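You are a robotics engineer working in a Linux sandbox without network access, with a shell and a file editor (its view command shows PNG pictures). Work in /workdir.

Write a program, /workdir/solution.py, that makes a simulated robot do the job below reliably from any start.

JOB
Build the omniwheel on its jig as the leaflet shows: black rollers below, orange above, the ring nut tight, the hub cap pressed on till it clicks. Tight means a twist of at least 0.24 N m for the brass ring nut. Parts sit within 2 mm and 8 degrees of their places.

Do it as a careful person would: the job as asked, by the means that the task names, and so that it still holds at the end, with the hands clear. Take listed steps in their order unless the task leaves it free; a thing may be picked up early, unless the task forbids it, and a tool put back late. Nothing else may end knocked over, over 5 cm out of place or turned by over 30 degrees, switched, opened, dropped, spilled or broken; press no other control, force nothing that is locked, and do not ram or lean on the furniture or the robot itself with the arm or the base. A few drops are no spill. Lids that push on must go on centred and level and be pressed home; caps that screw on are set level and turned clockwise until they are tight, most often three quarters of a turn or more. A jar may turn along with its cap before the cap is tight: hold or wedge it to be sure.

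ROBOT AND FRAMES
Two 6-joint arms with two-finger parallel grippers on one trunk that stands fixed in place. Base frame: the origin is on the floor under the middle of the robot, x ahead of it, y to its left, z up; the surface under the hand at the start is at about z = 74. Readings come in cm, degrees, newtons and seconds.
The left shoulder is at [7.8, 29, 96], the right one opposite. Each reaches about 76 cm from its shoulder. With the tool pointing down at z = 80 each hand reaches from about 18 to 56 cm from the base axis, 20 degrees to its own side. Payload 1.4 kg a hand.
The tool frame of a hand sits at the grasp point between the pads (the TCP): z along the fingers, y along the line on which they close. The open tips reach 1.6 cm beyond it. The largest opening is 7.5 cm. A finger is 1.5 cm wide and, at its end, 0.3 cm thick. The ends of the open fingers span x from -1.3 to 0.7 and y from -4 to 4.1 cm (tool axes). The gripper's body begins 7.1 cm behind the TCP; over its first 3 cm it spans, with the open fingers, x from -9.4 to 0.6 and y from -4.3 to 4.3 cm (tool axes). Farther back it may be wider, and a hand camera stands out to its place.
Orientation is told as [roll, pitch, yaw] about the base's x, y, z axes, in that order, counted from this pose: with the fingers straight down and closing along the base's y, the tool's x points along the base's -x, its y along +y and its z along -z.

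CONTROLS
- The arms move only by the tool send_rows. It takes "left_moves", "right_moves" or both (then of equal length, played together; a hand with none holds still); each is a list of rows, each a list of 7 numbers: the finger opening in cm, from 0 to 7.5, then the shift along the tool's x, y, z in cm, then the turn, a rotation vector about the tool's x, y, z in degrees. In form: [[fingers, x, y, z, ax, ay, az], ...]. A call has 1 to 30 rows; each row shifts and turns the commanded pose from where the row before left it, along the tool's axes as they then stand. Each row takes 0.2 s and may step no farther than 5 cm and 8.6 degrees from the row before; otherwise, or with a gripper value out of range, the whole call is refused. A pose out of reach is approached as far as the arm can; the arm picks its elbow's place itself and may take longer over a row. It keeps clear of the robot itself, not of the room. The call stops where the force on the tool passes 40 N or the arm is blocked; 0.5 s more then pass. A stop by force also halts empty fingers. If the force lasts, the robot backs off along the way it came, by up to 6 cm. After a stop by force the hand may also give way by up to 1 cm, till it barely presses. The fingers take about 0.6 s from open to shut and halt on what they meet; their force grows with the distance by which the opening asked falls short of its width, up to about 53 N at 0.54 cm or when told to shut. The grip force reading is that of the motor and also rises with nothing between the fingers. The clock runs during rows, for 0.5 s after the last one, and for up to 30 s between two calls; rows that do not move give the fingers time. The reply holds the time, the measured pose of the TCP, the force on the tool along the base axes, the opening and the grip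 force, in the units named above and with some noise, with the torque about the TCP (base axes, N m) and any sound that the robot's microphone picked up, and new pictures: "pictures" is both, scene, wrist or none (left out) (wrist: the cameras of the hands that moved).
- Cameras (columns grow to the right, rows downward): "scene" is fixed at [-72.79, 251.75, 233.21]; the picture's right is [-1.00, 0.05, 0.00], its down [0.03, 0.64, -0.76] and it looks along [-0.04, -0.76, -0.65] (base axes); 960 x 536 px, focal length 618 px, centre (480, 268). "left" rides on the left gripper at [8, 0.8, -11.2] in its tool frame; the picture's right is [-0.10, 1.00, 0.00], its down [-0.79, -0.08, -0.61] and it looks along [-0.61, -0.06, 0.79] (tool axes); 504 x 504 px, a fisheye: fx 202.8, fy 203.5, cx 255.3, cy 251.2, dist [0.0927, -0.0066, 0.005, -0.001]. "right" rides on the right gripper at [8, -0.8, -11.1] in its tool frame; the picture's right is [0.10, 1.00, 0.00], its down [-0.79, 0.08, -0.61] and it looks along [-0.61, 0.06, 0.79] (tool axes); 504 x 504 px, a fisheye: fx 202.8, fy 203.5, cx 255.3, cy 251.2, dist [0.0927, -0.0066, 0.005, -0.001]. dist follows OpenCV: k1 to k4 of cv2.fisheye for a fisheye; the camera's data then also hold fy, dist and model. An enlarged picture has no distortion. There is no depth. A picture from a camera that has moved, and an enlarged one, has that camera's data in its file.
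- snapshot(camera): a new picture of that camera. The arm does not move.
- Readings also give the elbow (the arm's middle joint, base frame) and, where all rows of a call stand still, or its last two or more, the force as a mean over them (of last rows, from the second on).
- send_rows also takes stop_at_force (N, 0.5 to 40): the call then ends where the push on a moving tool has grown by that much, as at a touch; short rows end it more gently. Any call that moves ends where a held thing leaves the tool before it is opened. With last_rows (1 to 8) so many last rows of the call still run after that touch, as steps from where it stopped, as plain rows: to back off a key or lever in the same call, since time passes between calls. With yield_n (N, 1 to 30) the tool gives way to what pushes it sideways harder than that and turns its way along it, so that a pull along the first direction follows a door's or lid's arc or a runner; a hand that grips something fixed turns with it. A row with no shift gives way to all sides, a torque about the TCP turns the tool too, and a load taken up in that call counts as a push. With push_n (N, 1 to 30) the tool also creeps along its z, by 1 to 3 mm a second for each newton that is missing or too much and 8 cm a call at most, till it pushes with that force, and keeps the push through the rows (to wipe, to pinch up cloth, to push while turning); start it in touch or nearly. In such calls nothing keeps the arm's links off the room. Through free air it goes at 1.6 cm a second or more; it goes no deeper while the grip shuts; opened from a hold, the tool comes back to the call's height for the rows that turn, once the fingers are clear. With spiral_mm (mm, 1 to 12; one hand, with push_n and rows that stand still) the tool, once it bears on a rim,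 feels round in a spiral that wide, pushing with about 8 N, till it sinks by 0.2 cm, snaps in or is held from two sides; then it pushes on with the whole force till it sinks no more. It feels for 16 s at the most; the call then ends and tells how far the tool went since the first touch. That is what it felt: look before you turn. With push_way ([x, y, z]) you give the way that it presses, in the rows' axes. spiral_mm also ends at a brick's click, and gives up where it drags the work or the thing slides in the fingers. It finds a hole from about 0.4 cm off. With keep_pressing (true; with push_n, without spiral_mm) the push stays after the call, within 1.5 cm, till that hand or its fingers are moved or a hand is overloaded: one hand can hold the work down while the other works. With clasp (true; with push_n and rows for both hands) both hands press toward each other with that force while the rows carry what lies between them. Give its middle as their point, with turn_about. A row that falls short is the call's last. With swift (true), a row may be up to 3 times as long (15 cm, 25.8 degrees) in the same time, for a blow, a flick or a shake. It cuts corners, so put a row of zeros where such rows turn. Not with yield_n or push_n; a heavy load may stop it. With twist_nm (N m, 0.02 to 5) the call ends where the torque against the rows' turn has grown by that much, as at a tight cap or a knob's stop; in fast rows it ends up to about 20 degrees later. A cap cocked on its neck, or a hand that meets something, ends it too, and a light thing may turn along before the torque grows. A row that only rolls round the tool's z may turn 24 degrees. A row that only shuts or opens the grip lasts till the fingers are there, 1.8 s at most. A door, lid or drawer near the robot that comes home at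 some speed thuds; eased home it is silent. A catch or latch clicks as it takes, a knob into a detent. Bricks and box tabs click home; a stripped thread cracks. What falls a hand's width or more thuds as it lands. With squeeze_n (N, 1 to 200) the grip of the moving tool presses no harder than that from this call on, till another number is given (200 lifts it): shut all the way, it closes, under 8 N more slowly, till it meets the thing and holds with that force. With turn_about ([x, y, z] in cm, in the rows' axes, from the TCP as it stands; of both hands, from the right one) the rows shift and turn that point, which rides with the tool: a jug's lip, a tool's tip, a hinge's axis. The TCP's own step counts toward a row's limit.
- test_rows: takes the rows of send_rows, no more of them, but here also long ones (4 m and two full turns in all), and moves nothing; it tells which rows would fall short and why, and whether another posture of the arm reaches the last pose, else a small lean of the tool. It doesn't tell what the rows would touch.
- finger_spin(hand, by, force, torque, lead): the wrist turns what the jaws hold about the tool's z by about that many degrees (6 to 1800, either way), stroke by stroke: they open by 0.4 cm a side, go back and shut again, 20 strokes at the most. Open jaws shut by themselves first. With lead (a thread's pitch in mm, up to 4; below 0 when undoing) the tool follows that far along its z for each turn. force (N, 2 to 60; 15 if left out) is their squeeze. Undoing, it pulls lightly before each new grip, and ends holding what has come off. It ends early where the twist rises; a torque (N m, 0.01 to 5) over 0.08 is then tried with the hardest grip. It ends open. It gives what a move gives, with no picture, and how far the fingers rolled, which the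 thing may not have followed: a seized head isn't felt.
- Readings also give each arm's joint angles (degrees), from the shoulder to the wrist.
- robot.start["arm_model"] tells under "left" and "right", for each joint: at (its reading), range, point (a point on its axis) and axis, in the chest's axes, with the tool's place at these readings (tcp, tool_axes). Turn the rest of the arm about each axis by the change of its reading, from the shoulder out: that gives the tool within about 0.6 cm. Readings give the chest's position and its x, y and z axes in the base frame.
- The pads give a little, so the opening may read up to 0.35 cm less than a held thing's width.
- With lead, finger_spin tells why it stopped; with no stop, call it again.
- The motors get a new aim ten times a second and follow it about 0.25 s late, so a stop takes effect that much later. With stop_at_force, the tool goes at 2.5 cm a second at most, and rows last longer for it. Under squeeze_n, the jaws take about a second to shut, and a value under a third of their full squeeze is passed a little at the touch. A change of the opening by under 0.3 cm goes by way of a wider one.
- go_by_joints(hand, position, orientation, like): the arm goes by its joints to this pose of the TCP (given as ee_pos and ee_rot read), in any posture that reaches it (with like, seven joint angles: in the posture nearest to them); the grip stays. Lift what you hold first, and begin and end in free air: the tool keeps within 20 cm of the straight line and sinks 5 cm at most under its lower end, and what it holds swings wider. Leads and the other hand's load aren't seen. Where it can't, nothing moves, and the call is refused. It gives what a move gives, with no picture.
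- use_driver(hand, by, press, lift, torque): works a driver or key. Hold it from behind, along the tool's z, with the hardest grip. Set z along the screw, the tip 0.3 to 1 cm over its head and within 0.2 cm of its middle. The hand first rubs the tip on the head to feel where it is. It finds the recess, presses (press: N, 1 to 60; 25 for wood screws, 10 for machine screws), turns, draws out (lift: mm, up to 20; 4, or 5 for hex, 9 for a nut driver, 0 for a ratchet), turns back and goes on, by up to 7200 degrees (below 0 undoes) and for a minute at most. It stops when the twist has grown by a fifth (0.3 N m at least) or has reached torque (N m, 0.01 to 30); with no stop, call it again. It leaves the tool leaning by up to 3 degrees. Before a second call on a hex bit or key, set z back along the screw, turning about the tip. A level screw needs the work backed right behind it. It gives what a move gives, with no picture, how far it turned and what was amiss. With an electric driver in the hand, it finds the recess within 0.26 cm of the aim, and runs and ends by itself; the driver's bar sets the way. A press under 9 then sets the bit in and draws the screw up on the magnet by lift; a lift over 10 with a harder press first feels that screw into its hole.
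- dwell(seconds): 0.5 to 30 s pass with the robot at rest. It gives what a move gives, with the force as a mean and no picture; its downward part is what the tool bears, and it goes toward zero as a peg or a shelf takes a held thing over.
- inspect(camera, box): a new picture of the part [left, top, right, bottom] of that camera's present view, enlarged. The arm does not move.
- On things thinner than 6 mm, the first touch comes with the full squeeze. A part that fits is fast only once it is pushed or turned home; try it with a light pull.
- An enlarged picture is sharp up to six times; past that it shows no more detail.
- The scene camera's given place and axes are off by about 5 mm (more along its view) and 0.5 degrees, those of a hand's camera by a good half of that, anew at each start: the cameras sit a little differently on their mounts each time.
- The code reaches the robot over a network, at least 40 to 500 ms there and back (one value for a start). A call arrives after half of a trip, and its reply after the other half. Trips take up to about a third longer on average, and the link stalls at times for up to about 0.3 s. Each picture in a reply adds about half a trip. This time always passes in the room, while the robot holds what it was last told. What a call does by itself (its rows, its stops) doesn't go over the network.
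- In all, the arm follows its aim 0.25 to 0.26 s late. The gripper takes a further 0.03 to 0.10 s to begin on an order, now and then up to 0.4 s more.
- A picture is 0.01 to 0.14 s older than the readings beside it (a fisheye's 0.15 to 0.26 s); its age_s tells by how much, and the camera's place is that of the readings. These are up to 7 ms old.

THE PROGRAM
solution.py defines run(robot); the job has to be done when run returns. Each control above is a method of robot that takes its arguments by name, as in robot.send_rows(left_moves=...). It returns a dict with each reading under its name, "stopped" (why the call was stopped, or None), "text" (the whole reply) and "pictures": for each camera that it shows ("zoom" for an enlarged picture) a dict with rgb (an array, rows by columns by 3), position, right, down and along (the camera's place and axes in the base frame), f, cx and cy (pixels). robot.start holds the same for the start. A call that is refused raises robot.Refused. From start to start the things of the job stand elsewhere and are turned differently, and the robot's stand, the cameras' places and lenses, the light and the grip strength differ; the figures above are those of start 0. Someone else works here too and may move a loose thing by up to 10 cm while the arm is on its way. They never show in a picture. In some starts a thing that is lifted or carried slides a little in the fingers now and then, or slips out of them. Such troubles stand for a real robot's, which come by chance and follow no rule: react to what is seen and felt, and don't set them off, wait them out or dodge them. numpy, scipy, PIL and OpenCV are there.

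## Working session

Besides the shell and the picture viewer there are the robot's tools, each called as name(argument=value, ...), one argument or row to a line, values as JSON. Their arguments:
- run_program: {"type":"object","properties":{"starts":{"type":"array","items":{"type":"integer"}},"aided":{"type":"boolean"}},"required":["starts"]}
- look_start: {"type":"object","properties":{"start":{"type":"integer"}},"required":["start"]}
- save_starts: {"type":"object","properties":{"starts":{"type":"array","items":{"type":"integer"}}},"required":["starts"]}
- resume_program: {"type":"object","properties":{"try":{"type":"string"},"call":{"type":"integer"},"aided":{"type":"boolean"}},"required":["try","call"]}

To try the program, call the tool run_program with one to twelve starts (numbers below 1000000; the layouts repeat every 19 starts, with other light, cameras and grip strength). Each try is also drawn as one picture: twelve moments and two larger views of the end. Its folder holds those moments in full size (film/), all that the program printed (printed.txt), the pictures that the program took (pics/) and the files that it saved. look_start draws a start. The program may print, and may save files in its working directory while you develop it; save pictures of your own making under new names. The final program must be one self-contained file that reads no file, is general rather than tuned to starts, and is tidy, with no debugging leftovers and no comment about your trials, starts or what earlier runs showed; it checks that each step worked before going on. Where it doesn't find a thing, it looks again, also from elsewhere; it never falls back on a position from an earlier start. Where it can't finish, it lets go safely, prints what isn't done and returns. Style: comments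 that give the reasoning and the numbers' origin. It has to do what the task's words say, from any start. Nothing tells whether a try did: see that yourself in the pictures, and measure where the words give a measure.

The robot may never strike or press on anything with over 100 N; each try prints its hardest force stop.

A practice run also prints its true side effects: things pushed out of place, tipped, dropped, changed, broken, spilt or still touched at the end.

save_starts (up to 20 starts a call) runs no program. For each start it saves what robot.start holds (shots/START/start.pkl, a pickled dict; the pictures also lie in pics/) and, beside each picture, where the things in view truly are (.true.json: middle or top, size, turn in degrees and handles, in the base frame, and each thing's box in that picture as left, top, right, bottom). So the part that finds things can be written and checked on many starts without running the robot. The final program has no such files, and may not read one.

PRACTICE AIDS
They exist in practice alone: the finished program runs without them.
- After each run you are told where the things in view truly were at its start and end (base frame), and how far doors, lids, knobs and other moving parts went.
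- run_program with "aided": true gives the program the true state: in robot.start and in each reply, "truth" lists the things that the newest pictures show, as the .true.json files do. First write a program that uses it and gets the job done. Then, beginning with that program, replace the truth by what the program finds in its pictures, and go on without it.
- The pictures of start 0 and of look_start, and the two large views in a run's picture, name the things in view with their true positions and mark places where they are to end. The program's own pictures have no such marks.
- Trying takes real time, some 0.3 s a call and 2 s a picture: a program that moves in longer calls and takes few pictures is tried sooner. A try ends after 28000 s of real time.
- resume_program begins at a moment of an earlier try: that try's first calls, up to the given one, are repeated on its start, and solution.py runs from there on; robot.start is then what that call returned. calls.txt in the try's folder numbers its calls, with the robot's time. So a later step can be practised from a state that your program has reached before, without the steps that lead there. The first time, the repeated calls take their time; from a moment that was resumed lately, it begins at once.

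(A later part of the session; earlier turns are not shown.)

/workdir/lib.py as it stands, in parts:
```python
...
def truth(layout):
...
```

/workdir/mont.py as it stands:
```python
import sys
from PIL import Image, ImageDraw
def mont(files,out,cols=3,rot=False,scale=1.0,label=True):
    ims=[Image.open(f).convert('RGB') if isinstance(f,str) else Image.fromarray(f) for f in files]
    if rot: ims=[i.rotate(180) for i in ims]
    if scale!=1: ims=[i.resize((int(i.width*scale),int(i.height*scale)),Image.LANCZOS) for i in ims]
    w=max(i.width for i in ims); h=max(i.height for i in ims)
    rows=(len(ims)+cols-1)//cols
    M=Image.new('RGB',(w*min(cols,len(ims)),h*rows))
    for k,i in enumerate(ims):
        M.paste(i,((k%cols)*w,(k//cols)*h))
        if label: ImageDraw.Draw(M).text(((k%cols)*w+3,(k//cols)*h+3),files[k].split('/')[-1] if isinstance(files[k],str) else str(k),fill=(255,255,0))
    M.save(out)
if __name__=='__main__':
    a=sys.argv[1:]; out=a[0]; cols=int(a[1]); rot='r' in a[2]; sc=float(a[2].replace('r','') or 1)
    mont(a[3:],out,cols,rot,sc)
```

```bash
cd /workdir && cat src/f_arm.py src/g_cell.py dev_head.py dev_run.py ed.py lib.py
```

```text
# ---------------------------------------------------------------- the arms

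# Joint ranges and link lengths are those of the robot's arm model. The elbow's range begins where it is straight.
JOINT_RANGE = np.array([[-148, 173], [-88, 118], [13.8, 175], [-88, 88], [2, 178], [-118, 118]])
UPPER_ARM, FOREARM, FOREARM_RISE, WRIST_LINK = 26.4, 24.5, 6.0, 7.4
FULL_SPAN = UPPER_ARM + np.hypot(FOREARM, FOREARM_RISE)
WRIST_TO_TOOL = ry(90) @ shift(4.4, 0, 16.63)
# Rough masses (link, kg, centre): they only have to tell how a joint's load changes with the posture.
LINK_MASSES = [(1, 1.3, [0, 0, 13]), (2, 0.9, [12, 0, 5]), (3, 0.45, [5, 0, 5]), (4, 0.35, [2, 0, 0]),
               (5, 0.7, [8, 0, -0.7])]
BASE_PLAY = 0.14    # the first joint carries no weight, so it trails its motor by this many degrees
# The arm's errors: base pose (6), joint offsets (6), give in degrees per N m (6), pose of the hand on the wrist (6).
# The usual values and their spread come from pictures of a fixed object taken in many postures.
USUAL_ERRORS = np.r_[0, 0, 0.35, 0, -0.95, 0,  0, 0.95, 0, 0, 0, 0,
                     0, 0.03, 0, 0.55, 1.1, 0,  0.05, 0, 0.05, -0.13, -0.38, 0]
ERROR_SPREAD = np.r_[3, 3, 0.25, 0.25, 0.25, 4,  0.01, 0.45, 0.35, 0.3, 3, 3,
                     0.01, 0.03, 0.05, 0.2, 0.3, 0.15,  0.06, 0.03, 0.06, 0.1, 0.1, 0.05]
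# Each degree of offset in the wrist's pitch comes with this shift of the whole arm, which takes most of it back.
TRIM = np.array([0.365, 0, -0.12])
PITCH_ERROR = 4 * np.r_[TRIM, np.eye(21)[6]]
ERROR_PRIOR = np.linalg.inv(np.diag(ERROR_SPREAD ** 2) + np.outer(PITCH_ERROR, PITCH_ERROR))


def link_frames(side, joints):
    """The frames after each joint, and the tool's. side: 1 left, -1 right."""
    frames = [shift(6, 30 * side, 96) @ rz(-side * joints[0])]
    for link in (shift(2) @ ry(joints[1]), shift(z=UPPER_ARM) @ ry(joints[2] - 90),
                 shift(FOREARM, 0, FOREARM_RISE) @ ry(joints[3]), shift(WRIST_LINK) @ rz(side * (joints[4] - 90)),
                 rx(-side * joints[5]), WRIST_TO_TOOL):
        frames.append(frames[-1] @ link)
    return np.array(frames)


def joint_axes(side, frames):
    return frames[range(6), :3, [2, 1, 1, 1, 2, 0]] * np.array([-side, 1, 1, 1, side, -side])[:, None]


def joint_loads(side, joints):
    frames = link_frames(side, joints)
    moments = np.zeros((6, 3))
    for link, mass, centre in LINK_MASSES:
        levers = apply(frames[link], centre) - frames[:link + 1, :3, 3]
        moments[:link + 1, :2] += 0.0981 * mass * levers[:, 1::-1] * [-1, 1]
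    return (moments * joint_axes(side, frames)).sum(1)


def least_slack(trim):
    """The elbow takes up the arm's trim r. With the span u short of full, that costs r^2 / 4u of reach,
    so stretching any further than this gains nothing."""
    return 0.6 * norm(trim) + 0.1


def solve_joints(side, tools, trim=None):
    """The inverse of link_frames for one or many tool poses. Out of reach, the arm comes out stretched."""
    wrist = tools @ inv(WRIST_TO_TOOL)
    x, y, z = np.moveaxis(wrist[..., :3, 3] - [6, 30 * side, 96], -1, 0)
    heading = np.arctan2(y, x)
    c, s = np.cos(heading)[..., None], np.sin(heading)[..., None]
    ahead, aside = c * wrist[..., 0, :] + s * wrist[..., 1, :], c * wrist[..., 1, :] - s * wrist[..., 0, :]
    dip = np.arctan2(-wrist[..., 2, 0], ahead[..., 0])
    swing, roll = np.arcsin(np.clip(aside[..., 0], -1, 1)), np.arctan2(-aside[..., 2], aside[..., 1])
    out, up = np.hypot(x, y) - 2 - WRIST_LINK * np.cos(dip), z + WRIST_LINK * np.sin(dip)
    span, forearm = np.hypot(out, up), np.hypot(FOREARM, FOREARM_RISE)
    if trim is not None:
        slack, along = FULL_SPAN - span, (out * np.cos(heading) * trim[0] + up * trim[2]) / span
        span = FULL_SPAN - np.maximum((slack + np.sqrt(np.maximum(slack ** 2 - along ** 2, 0))) / 2, least_slack(trim))

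    def corner(a, b, opposite):
        return np.arccos(np.clip((a ** 2 + b ** 2 - opposite ** 2) / (2 * a * b), -1, 1))

    shoulder = np.arctan2(out, up) - corner(span, UPPER_ARM, forearm)
    elbow = np.pi - corner(UPPER_ARM, forearm, span) + np.arctan2(FOREARM_RISE, FOREARM)
    return np.degrees(np.stack([-side * heading, shoulder, elbow, dip + np.pi / 2 - shoulder - elbow,
                                np.pi / 2 + side * swing, -side * roll], -1))


def camera_pose(picture):
    pose = shift(*picture["position"])
    pose[:3, :3] = Rotation.from_matrix(np.c_[picture["right"], picture["down"], picture["along"]]).as_matrix()
    return pose


class Arm:
    """One arm. Poses are true ones, as far as the arm has learnt its errors; joints are the motors' readings."""

    def __init__(self, robot, name):
        self.robot, self.name, self.side = robot, name, 1 if name == "left" else -1
        self.base = np.array([6, 30 * self.side, 96])
        self.errors, self.sightings = USUAL_ERRORS.copy(), []
        self.joints, self.play, self.opening, self.mat = None, 0.0, 7.5, None
        self.read(robot.start)
        self.lens = robot.start["pictures"][name]
        self.told_mount = inv(link_frames(self.side, self.joints)[-1]) @ camera_pose(self.lens)
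        self.mount = self.told_mount

    # ---- where the tool is

    def read(self, reply):
        # The joint angles give the finer orientation, the tool's reading the finer position.
        told = link_frames(self.side, np.delete(reply[self.name + "_joint angles"], 2))[-1]
        told[:3, 3] = reply[self.name + "_ee_pos"]
        self.pass_through(solve_joints(self.side, told))
        self.gap = reply[self.name + "_finger_gap"]
        self.force = np.array(reply[self.name + "_wrist_force"])
        self.torque = np.array(reply[self.name + "_ft_torque"])
        return reply

    def pass_through(self, joints):
        if self.joints is not None:
            self.play = np.clip(self.play + self.joints[0] - joints[0], -BASE_PLAY, BASE_PLAY)
        self.joints = joints

    def _ends(self):
        base = shift(*self.base)
        return nudged(base, self.errors[:6]) @ inv(base), nudged(np.eye(4), self.errors[18:])

    def _bend(self, loads):
        return self.errors[6:12] + self.errors[12:18] * loads

    @property
    def trim(self):
        return USUAL_ERRORS[:3] + TRIM * self.errors[9]

    def _stretch(self, frames):
        """The direction from shoulder to wrist, the trim along it, and how far the span is short of full."""
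        span = frames[3, :3, 3] - frames[1, :3, 3]
        return unit(span), self.trim @ unit(span), max(FULL_SPAN - norm(span), 0.8 * least_slack(self.trim))

    def true_frames(self, joints, play=0.0):
        base, hand = self._ends()
        bend = self._bend(joint_loads(self.side, joints)) + [play, 0, 0, 0, 0, 0]
        frames = base @ link_frames(self.side, joints + bend)
        direction, along, slack = self._stretch(frames)
        frames[3:, :3, 3] -= direction * along ** 2 / (4 * slack)
        frames[-1] = frames[-1] @ hand
        return frames

    @property
    def pose(self):
        return self.true_frames(self.joints, self.play)[-1]

    def joints_for(self, tools):
        """The joint readings at which the tool has this pose. Many poses share one estimate of the give."""
        base, hand = self._ends()
        bent = solve_joints(self.side, inv(base) @ tools @ inv(hand), self.trim)
        joints = bent - self._bend(np.array([0, 10, 5.5, 0.8, 0, 0]))
        return bent - self._bend(joint_loads(self.side, joints)) if joints.ndim == 1 else joints

    def room(self, joints):
        """Degrees from each joint to the nearer end of its range."""
        low = JOINT_RANGE[:, 0] + np.eye(6)[2] * (2 * np.degrees(np.arccos(1 - least_slack(self.trim) / FULL_SPAN)) + 1)
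        return np.minimum(joints - low, JOINT_RANGE[:, 1] - joints)

    def learn(self, seen, true, weights=np.ones(6)):
        """Refits the errors, given that what this arm sees at one pose truly has the other."""
        others = [s for s in self.sightings if np.abs(s[0] - self.joints).max() > 5 or (s[-1] != weights).any()]
        self.sightings = others + [(self.joints, self.play, inv(self.pose) @ seen, true, weights)]
        for _ in range(4 if len(self.sightings) < 10 else 1):
            matrix, vector = ERROR_PRIOR, ERROR_PRIOR @ (USUAL_ERRORS - self.errors)
            for joints, play, in_tool, goal, weight in self.sightings:
                frames = self.true_frames(joints, play)
                there, tool_axes = frames[-1] @ in_tool, frames[-1, :3, :3].T

                def turns(axes, pivots):
                    return np.c_[np.radians(np.cross(axes, there[:3, 3] - pivots)), axes]

                by_joint = turns(joint_axes(self.side, frames), frames[:6, :3, 3])
                slopes = np.vstack([np.eye(3, 6), turns(np.eye(3), self.base), by_joint,
                                    by_joint * joint_loads(self.side, joints)[:, None],
                                    tool_axes @ np.eye(3, 6), turns(tool_axes, frames[-1, :3, 3])])
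                # What the model leaves unexplained is about 0.7 mm and 0.2 degrees; far more counts for less.
                miss, scale = difference(there, goal), weight / np.repeat([0.07, 0.2], 3)
                scale = scale ** 2 / np.sqrt(1 + (norm(miss * scale) / 5) ** 2)
                matrix, vector = matrix + slopes * scale @ slopes.T, vector + slopes * scale @ miss
            self.errors = self.errors + np.linalg.solve(matrix, vector)

    # ---- pictures

    def _view(self, picture):
        self.pass_through(solve_joints(self.side, camera_pose(picture) @ inv(self.told_mount)))
        tool = self.pose
        return View(picture, tool @ self.mount, hand_bodies(tool, self.gap))

    def glance(self):
        glance = Glance(self._view(self.robot.snapshot(camera=self.name)["pictures"][self.name]))
        self.mat = glance.mat
        return glance

    @property
    def camera(self):
        tool = self.pose
        return Camera(self.lens, tool @ self.mount, hand_bodies(tool, self.gap))

    def sees(self, centre, radius, within):
        """Whether this ball is near enough, clear of the hand, and seen from well above."""
        camera = self.camera
        pixels = camera.pixels(camera.facing(centre, np.r_[circle(radius), circle(radius / 3)]))
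        sight = centre - camera.pose[:3, 3]
        if norm(sight) > within or unit(sight)[2] > -0.6 or not camera.shows(pixels).all():
            return False
        return open_sight(camera)[tuple(pixels.astype(int).T[::-1])].mean() > 0.9

    def zoom(self, *balls):
        """An enlarged picture of these balls, each a centre and a radius."""
        camera = self.camera
        pixels = camera.pixels(np.vstack([camera.facing(centre, circle(radius)) for centre, radius in balls]))
        half = np.clip(np.ptp(pixels, axis=0).max() / 2, camera.size[0] / 12, 150)     # sharp up to six times
        middle = np.clip((pixels.min(0) + pixels.max(0)) / 2, half, camera.size - half)
        box = [int(v) for v in (*(middle - half), *(middle + half))]
        return self._view(self.robot.inspect(camera=self.name, box=box)["pictures"]["zoom"])

    def find_mount(self):
        """The camera sits a little off its told place; the open fingers in its picture tell how."""
        picture = self.robot.inspect(camera=self.name, box=[140, 140, 370, 370])["pictures"]["zoom"]
        view = View(picture, self.told_mount, [(PALM, np.eye(4))])
        fit = max((fit_pose(view, OPEN_FINGERS, np.eye(4), [0.5] * 6, reach=reach) for reach in (0.25, 0.5, 0.9)),
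                  key=lambda fit: fit.support)
        if fit.support > 0.55:
            self.mount = inv(fit.pose) @ self.told_mount
        return fit.support > 0.55

    # ---- moves

    def send(self, steps, **options):
        """Plays these shifts and turns with the present finger order."""
        rows = [[float(v) for v in (self.opening, *step)] for step in steps]
        for first in range(0, len(rows), 30):
            reply = self.read(self.robot.send_rows(**{self.name + "_moves": rows[first:first + 30]}, **options))
            if reply["stopped"]:
                break
        return reply

    def _steps_along(self, postures):
        tools = [link_frames(self.side, joints)[-1] for joints in postures]
        return np.array([difference(np.eye(4), inv(a) @ b) for a, b in zip(tools, tools[1:])])

    def _paced(self, path, stride):
        """Postures along the path, one for each row."""
        fine = np.vstack([path[:1]] + [np.linspace(a, b, int(np.abs(b - a).max() / 3) + 2)[1:] for a, b in zip(path, path[1:])])
        steps = self._steps_along(fine)
        # The angle by which the elbow takes up the trim changes by 1 degree a row at most, however fast the arm goes.
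        stretches = [self._stretch(link_frames(self.side, joints)) for joints in fine]
        taken_up = np.degrees([along * np.sqrt(2 / (FULL_SPAN * slack)) for _, along, slack in stretches])
        effort = np.r_[0, np.cumsum(np.max([norm(steps[:, :3]) / stride, norm(steps[:, 3:]) / 8.2, np.abs(np.diff(taken_up)) / 0.9,
                                            np.abs(np.diff(fine, axis=0)).max(1) / 12], axis=0))]
        marks = np.linspace(0, effort[-1], int(effort[-1]) + 2)
        return np.stack([np.interp(marks, effort, column) for column in fine.T], 1)

    def follow(self, *legs, stride=3.5, **options):
        """Goes through each leg's joint readings in rows of at most stride cm, with a row of rest after each leg."""
        steps = []
        for leg in legs:
            postures = self._paced(np.array([self.joints, *leg]), stride)
            steps += [*self._steps_along(postures), np.zeros(6)]
            if abs(postures[-1, 0] - postures[0, 0]) > 1:
                self.play = -2 * BASE_PLAY * np.sign(postures[-1, 0] - postures[0, 0])
            start, self.joints = self.joints, postures[-1]
        self.joints = start
        return self.send(steps, **options)

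    def line(self, start, goal):
        """Joint readings along the straight way between two poses."""
        way = difference(start, goal)
        count = int(max(norm(way[:3]) / 0.8, norm(way[3:]) / 4)) + 1
        return [self.joints_for(nudged(start, way * (k + 1) / count)) for k in range(count)]

    def glide(self, goal, stride=1.5, **options):
        path = np.array(self.line(self.pose, goal))
        turn = path[-1, 0] - self.joints[0] - self.play
        path[:, 0] += BASE_PLAY * np.sign(turn) if abs(turn) > 0.03 else -self.play
        return self.follow(path, stride=stride, **options)

    def set_fingers(self, opening, **options):
        self.opening = opening
        return self.send(np.zeros((2, 6)), **options)


# ---------------------------------------------------------------- the work cell

def tool_turn(heading, pitch, lean=0.0, spin=0.0):
    """The tool pointing down, then tipped forward by pitch along the heading and sideways by lean."""
    return rz(heading) @ ry(-pitch) @ rx(lean) @ rz(spin) @ DOWN


def heading_to(arm, point):
    return np.degrees(np.arctan2(point[1] - arm.base[1], point[0] - arm.base[0]))


def with_camera_at(arm, eye, turn):
    return shift(*eye) @ turn @ shift(*-arm.mount[:3, 3])


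def looking_at(arm, point, distance, pitch, lean=0.0, spin=0.0):
    """A tool pose whose camera has the point at this distance, in the part of its view clear of the fingers."""
    turn = tool_turn(heading_to(arm, point), pitch, lean, spin)
    return with_camera_at(arm, point - distance * (turn @ ry(-10))[:3, 2], turn)


# Camera x, y, z, pitch and heading for the left hand; the right one mirrors them.
SURVEY = [(34, 14, 104, 22, -25), (46, 16, 102, 33, -18), (47, 36, 102, 30, 8), (30, 34, 104, 8, 10),
          (27, 12, 102, 5, -35)]


def survey_pose(arm, x, y, z, pitch, heading):
    return with_camera_at(arm, (x, arm.side * y, z), tool_turn(arm.side * heading, pitch))


# ================================================================ development only
import pickle, time, traceback
np.set_printoptions(precision=2, suppress=True, linewidth=200)
LOG = []
class Spy:
    def __init__(s, robot): s.r = robot; s.start = robot.start; s.Refused = robot.Refused; s.n = 0; s.clock = 0; s.wait = 0
    def __getattr__(s, name):
        def call(**kw):
            t = time.time(); r = getattr(s.r, name)(**kw); s.wait += time.time() - t; s.n += 1; s.clock = r.get('clock', s.clock)
            LOG.append(('call', s.n, name, kw, {k: v for k, v in r.items() if k != 'pictures'}))
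            return r
        return call
def dump():
    pickle.dump(LOG, open('log.pkl', 'wb'))
def run(robot):
    robot = Spy(robot)
    try: main(robot)
    except Exception: traceback.print_exc()
    dump()
def sub(f,a,b,n=1):
    f='/workdir/src/'+f if '/' not in f else f
    s=open(f).read(); assert a in s,(f,a); open(f,'w').write(s.replace(a,b) if n==0 else s.replace(a,b,n))
def between(f,a,b,new):
    f='/workdir/src/'+f if '/' not in f else f
    s=open(f).read(); i=s.index(a); j=s.index(b,i+1) if b else len(s); open(f,'w').write(s[:i]+new+s[j:])
import glob, glob as _g, pickle, time, sys, os
for _f in sorted(_g.glob('/workdir/src/[a-y]_*.py')): exec(compile(open(_f).read(),_f,'exec'))
from mont import mont
np.set_printoptions(precision=2,suppress=True,linewidth=220)
def campose(c):
    T=np.eye(4); T[:3,:3]=Rotation.from_matrix(np.c_[c['right'],c['down'],c['along']]).as_matrix(); T[:3,3]=c['position']; return T
def overlay(view,items,others=(),z=2,text=None):
    im=cv2.resize(view.rgb,None,fx=z,fy=z,interpolation=cv2.INTER_CUBIC)
    for k,(sh,T) in enumerate(items):
        e=visible_edges(view,sh,T,[b for j,b in enumerate(items) if j!=k]+list(others),most=1500)
        for u in (view.pixels(apply(T,e[:,:3]))+.5)*z-.5: cv2.circle(im,(int(u[0]*16),int(u[1]*16)),14,[(255,255,0),(255,0,255),(0,255,255),(255,0,0)][k%4],-1,cv2.LINE_AA,4)
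    if text: cv2.putText(im,text,(5,40),0,0.7,(255,255,255),2)
    return im
class R0: start=pickle.load(open('/workdir/shots/0/start.pkl','rb'))
def load_run(d):
    L=pickle.load(open(d+'/log.pkl','rb')); A={}; V=[]; jig=None
    for e in L:
        if e[0]=='arm': a=A[e[1]]=Arm(R0,e[1]); a.errors,a.mount,a.sightings,jig=e[2:]
    for e in L:
        if e[0]=='view' and e[2] in A:
            a=A[e[2]]; T=a.true_frames(e[4],e[5])[-1]; v=View(e[3],T@a.mount,hand_bodies(T,e[6])); v.tag=e[1]; v.arm=a; v.q=e[4]; v.slack=e[5]; V.append(v)
    return L,A,V,jig
import json, re
def truth(layout):
    out={}
    for f in _g.glob('/workdir/shots/%d/pics/*.true.json'%layout):
        j=json.load(open(f)); j=j if isinstance(j,list) else next(v for v in j.values() if isinstance(v,list))
        for t in j:
            if 'centre' in t: out[(t['name'],tuple(np.round(t['centre'],1)))]=t.get('yaw',0)
    for f in _g.glob('/workdir/runs/007_start%d/out.pkl'%(layout+19)):
        for c in pickle.load(open(f,'rb')):
            for t in c['truth']: out[(t['name'],tuple(np.round(t['centre'],1)))]=t.get('yaw',0)
    res=[]
    for (n,c),y in out.items():
        if not any(n==m and norm(np.array(c)-d)<.5 for m,d,_ in res): res.append((n,np.array(c),y))
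    return res
```

View /workdir/start0/pics/000_left.png

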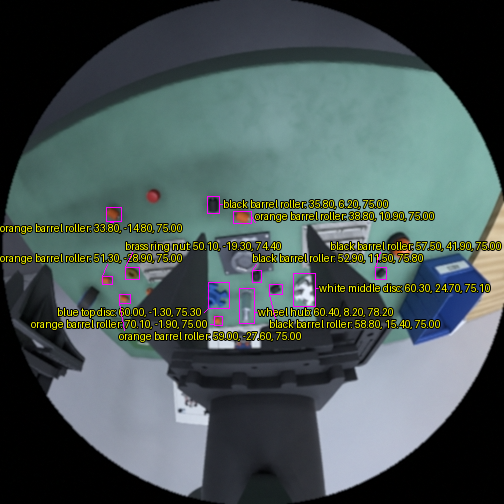

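```bash
cd /workdir && python -c "
import time; t=time.time()
from lib import *
print(time.time()-t)
for l in range(19):
    print(l, ' | '.join('%s %s'%(n,np.round(c,1).tolist()) for n,c,y in truth(l))) if l in (0,13) else None
" ; ls my | tail -40; ls runs; cat x3.py | head -80
```

```text
0.7123291492462158
0 wheel hub [60.4, 8.2, 78.2] | grey lower disc [74.6, 32.0, 74.6] | white middle disc [60.3, 24.7, 75.1] | blue top disc [60.0, -1.3, 75.3] | black barrel roller [35.8, 6.2, 75.0] | black barrel roller [59.1, 36.0, 75.0] | black barrel roller [52.9, 11.5, 75.8] | black barrel roller [58.8, 15.4, 75.0] | black barrel roller [57.5, 41.9, 75.0] | orange barrel roller [70.1, -1.9, 75.0] | orange barrel roller [51.3, -28.9, 75.0] | orange barrel roller [57.0, -17.2, 75.0] | orange barrel roller [33.8, -14.8, 75.0] | orange barrel roller [59.0, -27.6, 75.0] | orange barrel roller [38.8, 10.9, 75.0] | brass ring nut [50.1, -19.3, 74.4] | black barrel roller [46.3, -0.6, 75.0]
13 wheel hub [36.8, 13.4, 78.2] | grey lower disc [61.7, 38.0, 74.6] | white middle disc [59.5, 16.0, 75.1] | blue top disc [60.4, -3.3, 75.3] | black barrel roller [30.1, 15.2, 75.0] | black barrel roller [40.0, 22.3, 75.0] | black barrel roller [44.4, 19.6, 75.0] | black barrel roller [38.6, 27.7, 75.0] | black barrel roller [39.1, -2.0, 75.0] | black barrel roller [80.6, 30.2, 75.0] | orange barrel roller [69.3, 7.4, 75.0] | orange barrel roller [41.4, 5.9, 75.0] | orange barrel roller [70.7, -0.7, 75.0] | orange barrel roller [47.9, -14.1, 76.0] | orange barrel roller [39.3, -19.8, 75.0] | orange barrel roller [38.2, -7.6, 75.0]
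A.png
B.png
a.png
a0.txt
a23.txt
a30.txt
b0.txt
c0.txt
cal0.pkl
col.pkl
d.txt
m.png
m2.png
o.png
pnp.pkl
s19.png
002_start0
003_start0
004_start0
005_start9
006_start0
007_start19
007_start20
007_start21
007_start22
007_start23
007_start24
007_start25
007_start26
007_start27
007_start28
008_start29
009_start30
009_start31
009_start32
009_start33
009_start34
009_start35
009_start36
009_start37
009_start41
010_start30
011_start30
012_start0
012_start23
012_start30
013_start30
014_start0
015_start0
016_start0
016_start30
def run(robot):
    robot = Spy(robot)
    try: main(robot)
    except Exception: traceback.print_exc()
    dump()
def keep(tag, arm, view):
    LOG.append(('view', tag, arm.name, dict(rgb=view.rgb, f=view.focal[0], fy=view.focal[1], cx=view.centre[0] + .5, cy=view.centre[1] + .5, dist=view.fisheye), arm.joints, arm.slack, arm.gap))
def main(robot):
    arms = [Arm(robot, n) for n in ('left', 'right')]
    park = lambda a: shift(22, 42 * a.side, 98) @ tool_turn(35 * a.side, 10)
    go = lambda a, T: a.follow([a.joints_for(T)], rest=2)
    go(arms[0], park(arms[0]))
    jig = None
    for arm in arms[1:]:
        go(arm, shift(21, 22 * arm.side, 88) @ tool_turn(0, -22))
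        pic = robot.inspect(camera=arm.name, box=[140, 140, 370, 370])['pictures']['zoom']
        two = Shape(Lofted(FINGER_SOLID.sections, shift(y=3.75)), Lofted(FINGER_SOLID.sections, MIRROR @ shift(y=3.75)))
        f = fit_pose(View(pic, arm.told_mount, [(PALM, np.eye(4))]), two, np.eye(4), [.3] * 6, reach=.5)
        arm.mount = inv(f.pose) @ arm.told_mount; print(arm.name, 'fingers', round(f.support, 2), difference(np.eye(4), f.pose))
        go(arm, survey_pose(arm, *SURVEY[0]))
        v = arm.wide_view(); keep('wide', arm, v); M = colour_masks(v, arm.mat); ok = open_sight(v)
        d, g, s = from_above(v, [M[k] * ok for k in ('dark', 'green', 'steel')], .9)
        P = peaks(ring_mean(d, 3.5, 5) + ring_mean(g, 7.5, 9) * .5 - ring_mean(g, 0, 5) + .5 * ring_mean(s, 0, 3), 4, .5)[0]
        v = arm.zoom((P + [0, 0, 1], 9.5)); keep('jig', arm, v)
        eye = v.pose[:3, 3]
        Q = slide_search(v, JIG, [shift(*(eye + (P - eye) * k)) @ rz(y) for y in range(-90, 90, 6) for k in (.93, 1, 1.07)], 2)
        f = max([fit_pose(v, JIG, p, [2, 2, 2, 5, 5, 10], reach=.4) for p in Q], key=lambda f: f.support)
        if jig is None: jig = shift(*f.pose[:2, 3], TABLE_Z) @ rz(yaw_of(f.pose))
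        print('jig', round(f.support, 2), f.pose[:3, 3], difference(jig, f.pose)); arm.learn(f.pose, jig)
        mid = jig[:3, 3] + [0, 0, 1]
        def cal(tag):
            v = arm.zoom((mid + [2, 2, 0], 13)); keep('%s @%.1f' % (tag, robot.clock), arm, v)
        D = looking_at(arm, mid, 30, 40)
        def stretch(e, h=-8): arm.follow([np.array([h, 56 - (e - 23) / 2, e, 70 - (e - 23) / 2, 88, 1.])], rest=2)
        go(arm, D); cal('D')
        stretch(23); go(arm, D)
        for k in range(5): cal('A%d' % k); time.sleep(.4)
        arm.send([], 1); cal('A still')
        stretch(23); go(arm, D); arm.send([], 1); cal('B still')
        for e in (35, 45, 60): stretch(e); go(arm, D); cal('C%d' % e)
        stretch(23); arm.follow([arm.joints_for(D)], rest=14); cal('long rest')
        stretch(23, 45); cal('E'); arm.send([], 1); cal('E still'); arm.read(robot.dwell(seconds=3)); cal('E dwell')
        stretch(45, 45); cal('F'); arm.send([], 1); cal('F still')
        LOG.append(('arm', arm.name, arm.errors, arm.mount, arm.sightings, jig))
```

```bash
cd /workdir && ls runs/004_start0/pics runs/005_start9/pics runs/006_start0/pics runs/002_start0/pics runs/003_start0/pics | grep -v json | tr '\n' ' '; cat mont.py; cat x5.py; cat t24.py
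```

```text
runs/002_start0/pics: 000_left.png 000_right.png 000_scene.png 001_zoom.png 002_zoom.png 003_zoom.png 004_zoom.png 005_zoom.png  runs/003_start0/pics: 000_left.png 000_right.png 000_scene.png 001_left.png 002_zoom.png 003_zoom.png 004_zoom.png 005_zoom.png  runs/004_start0/pics: 000_left.png 000_right.png 000_scene.png 004_left.png 005_zoom.png 010_left.png 011_zoom.png 016_left.png 017_zoom.png 022_left.png 023_zoom.png 027_left.png 028_zoom.png 034_left.png 035_zoom.png 041_right.png 042_zoom.png 047_right.png 048_zoom.png 053_right.png 054_zoom.png 059_right.png 060_zoom.png  runs/005_start9/pics: 000_left.png 000_right.png 000_scene.png 002_zoom.png 003_zoom.png 007_zoom.png 008_zoom.png 011_zoom.png 012_zoom.png 016_zoom.png 017_zoom.png 020_zoom.png 021_zoom.png 024_zoom.png 026_zoom.png  runs/006_start0/pics: 000_left.png 000_right.png 000_scene.png 005_zoom.png 007_zoom.png 010_zoom.png 013_zoom.png 015_zoom.png 018_zoom.png 021_zoom.png 023_zoom.png 026_zoom.png 029_zoom.png 031_zoom.png 034_zoom.png 036_zoom.png 039_zoom.png 041_zoom.png 044_zoom.png 046_zoom.png 049_zoom.png 051_zoom.png 053_zoom.png 056_zoom.png 058_zoom.png 061_zoom.png 063_zoom.png 065_zoom.png 069_zoom.png 071_zoom.png 074_zoom.png 076_zoom.png 078_zoom.png 081_zoom.png 083_zoom.png 086_zoom.png 090_zoom.png 092_zoom.png 095_zoom.png 097_zoom.png 100_zoom.png 102_zoom.png 104_zoom.png 107_zoom.png 109_zoom.png 112_zoom.png 114_zoom.png 116_zoom.png 118_zoom.png 121_zoom.png 123_zoom.png 125_zoom.png 128_zoom.png 130_zoom.png 132_zoom.png import sys
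from PIL import Image, ImageDraw
def mont(files,out,cols=3,rot=False,scale=1.0,label=True):
    ims=[Image.open(f).convert('RGB') if isinstance(f,str) else Image.fromarray(f) for f in files]
    if rot: ims=[i.rotate(180) for i in ims]
    if scale!=1: ims=[i.resize((int(i.width*scale),int(i.height*scale)),Image.LANCZOS) for i in ims]
    w=max(i.width for i in ims); h=max(i.height for i in ims)
    rows=(len(ims)+cols-1)//cols
    M=Image.new('RGB',(w*min(cols,len(ims)),h*rows))
    for k,i in enumerate(ims):
        M.paste(i,((k%cols)*w,(k//cols)*h))
        if label: ImageDraw.Draw(M).text(((k%cols)*w+3,(k//cols)*h+3),files[k].split('/')[-1] if isinstance(files[k],str) else str(k),fill=(255,255,0))
    M.save(out)
if __name__=='__main__':
    a=sys.argv[1:]; out=a[0]; cols=int(a[1]); rot='r' in a[2]; sc=float(a[2].replace('r','') or 1)
    mont(a[3:],out,cols,rot,sc)
def main(robot):
    arm = Arm(robot, 'left')
    T = shift(48, 5, 90) @ tool_turn(-30, 28)
    Arm(robot, 'right').follow([np.array([-30, 5, 100, 70, 90, 0.])])
    q0 = solve_joints(1, T); arm.follow([q0], rest=2)
    rng = np.random.default_rng(0); cmd = q0.copy(); out = []
    def play(qs, rest):
        F = [link_frames(1, q)[-1] for q in qs]
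        arm.send([difference(np.eye(4), inv(a) @ b) for a, b in zip(F, F[1:])], rest)
    for k in range(130):
        size = rng.choice([.08, .15, .3, .6, 1.5]); new = cmd + rng.normal(size=6) * size - .1 * size * (cmd - q0)
        mode = 0 if k < 70 else 1 + k % 3
        qs = list(np.linspace(cmd, new, 2 + int(size * 1.4)))
        w = np.array([.5, .6, -.9, .3, 0, 0])
        if mode == 1: qs += [new + w * a for a in (1, -1, .8, -.8, .6, -.6, .4, -.4, 0)]
        if mode == 2: qs += [new + w * a for a in (.8, .8, -.65, -.65, .5, .5, -.35, -.35, 0)]
        play(qs, 6 if mode == 3 else 1); cmd = new; out.append((mode, cmd.copy(), arm.joints.copy(), arm.force, arm.torque))
    LOG.append(('out', out))
from lib import *
K={'black barrel roller':('black',[(1.1,.8,2.2)],(0,.8,2)),'orange barrel roller':('orange',[(1.1,.8,2.2)],(0,.8,2)),'brass ring nut':('brass',[(.8,1.6,2.6)],(0,.8)),
'red hub cap':('red',[(1,.9,2.2)],(0,.8)),'wheel hub':('plain',[(7.6,.6,2.2),(6.2,.6,2.6),(.5,1.8,3)],(0,)),'grey lower disc':('steel',[(1.2,4.5,5.8)],(0,)),'white middle disc':('white',[(2,4.5,6)],(0,)),
'blue top disc':('blue',[(.9,4.5,5.8)],(0,)),'rack':('steel',[(.5,5.5,8.5)],(0,))}
def likely(G,colour,spots,bases):
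    S=[]
    for base in bases:
        score=1
        for h,i,o in spots:
            a,b=np.sum([from_above(v,[m[colour]*s,s],base+h) for v,m,s in G],0); sh=a/(b+.5)
            score=np.minimum(score,ring_mean(sh,0,i)-ring_mean(sh,o,o+1))
        S.append(score)
    return np.max(S,0)
for d in sorted(glob.glob('runs/00[89]_*')):
    try: L,A,V,jig=load_run(d)
    except Exception as e: continue
    W=[v for v in V if v.fisheye is not None]
    if len(W)<8: continue
    lay=int(d.split('start')[1])%19; G=[]
    for v in W: m=colour_masks(v,mat_colour(v)); m['plain']=m['dark']|m['steel']; G.append((v,m,open_sight(v)))
    T=truth(lay); print('==',lay,len(W),jig[:2,3])
    for n,k in K.items():
        S=likely(G,*k); P=peaks(S,k[1][0][2]*.75,.1); S=blurred(S,.7); o=''
        for p in P[:9 if 'roller' in n else 4]:
            near=min(T,key=lambda t:norm(t[1][:2]-p[:2])); ok=norm(near[1][:2]-p[:2])<3.2
            o+=' %.2f%s'%(S[int((p[0]-10)*2),int((p[1]+62)*2)],'*' if ok and near[0][:5]==n[:5] else '(%d,%d%s)'%(p[0],p[1],near[0][:3] if ok else ''))
        print('  ',n[:5],sum(t[0][:5]==n[:5] for t in T),o)
```

View /workdir/start0/pics/000_scene.png

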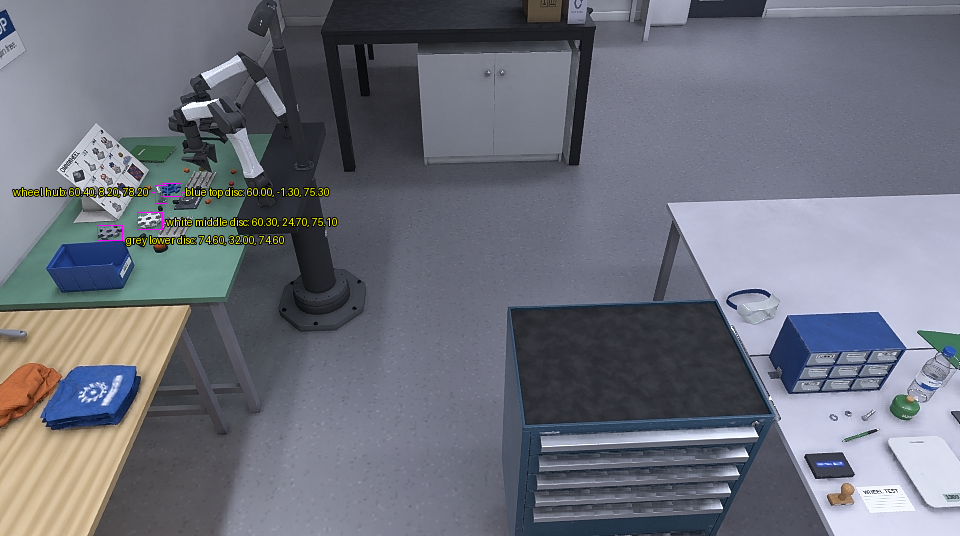

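```bash
cd /workdir && python mont.py my/a.png 4 r0.8 runs/004_start0/pics/*zoom.png runs/003_start0/pics/002_zoom.png runs/003_start0/pics/003_zoom.png
```

```text
(no output)
```

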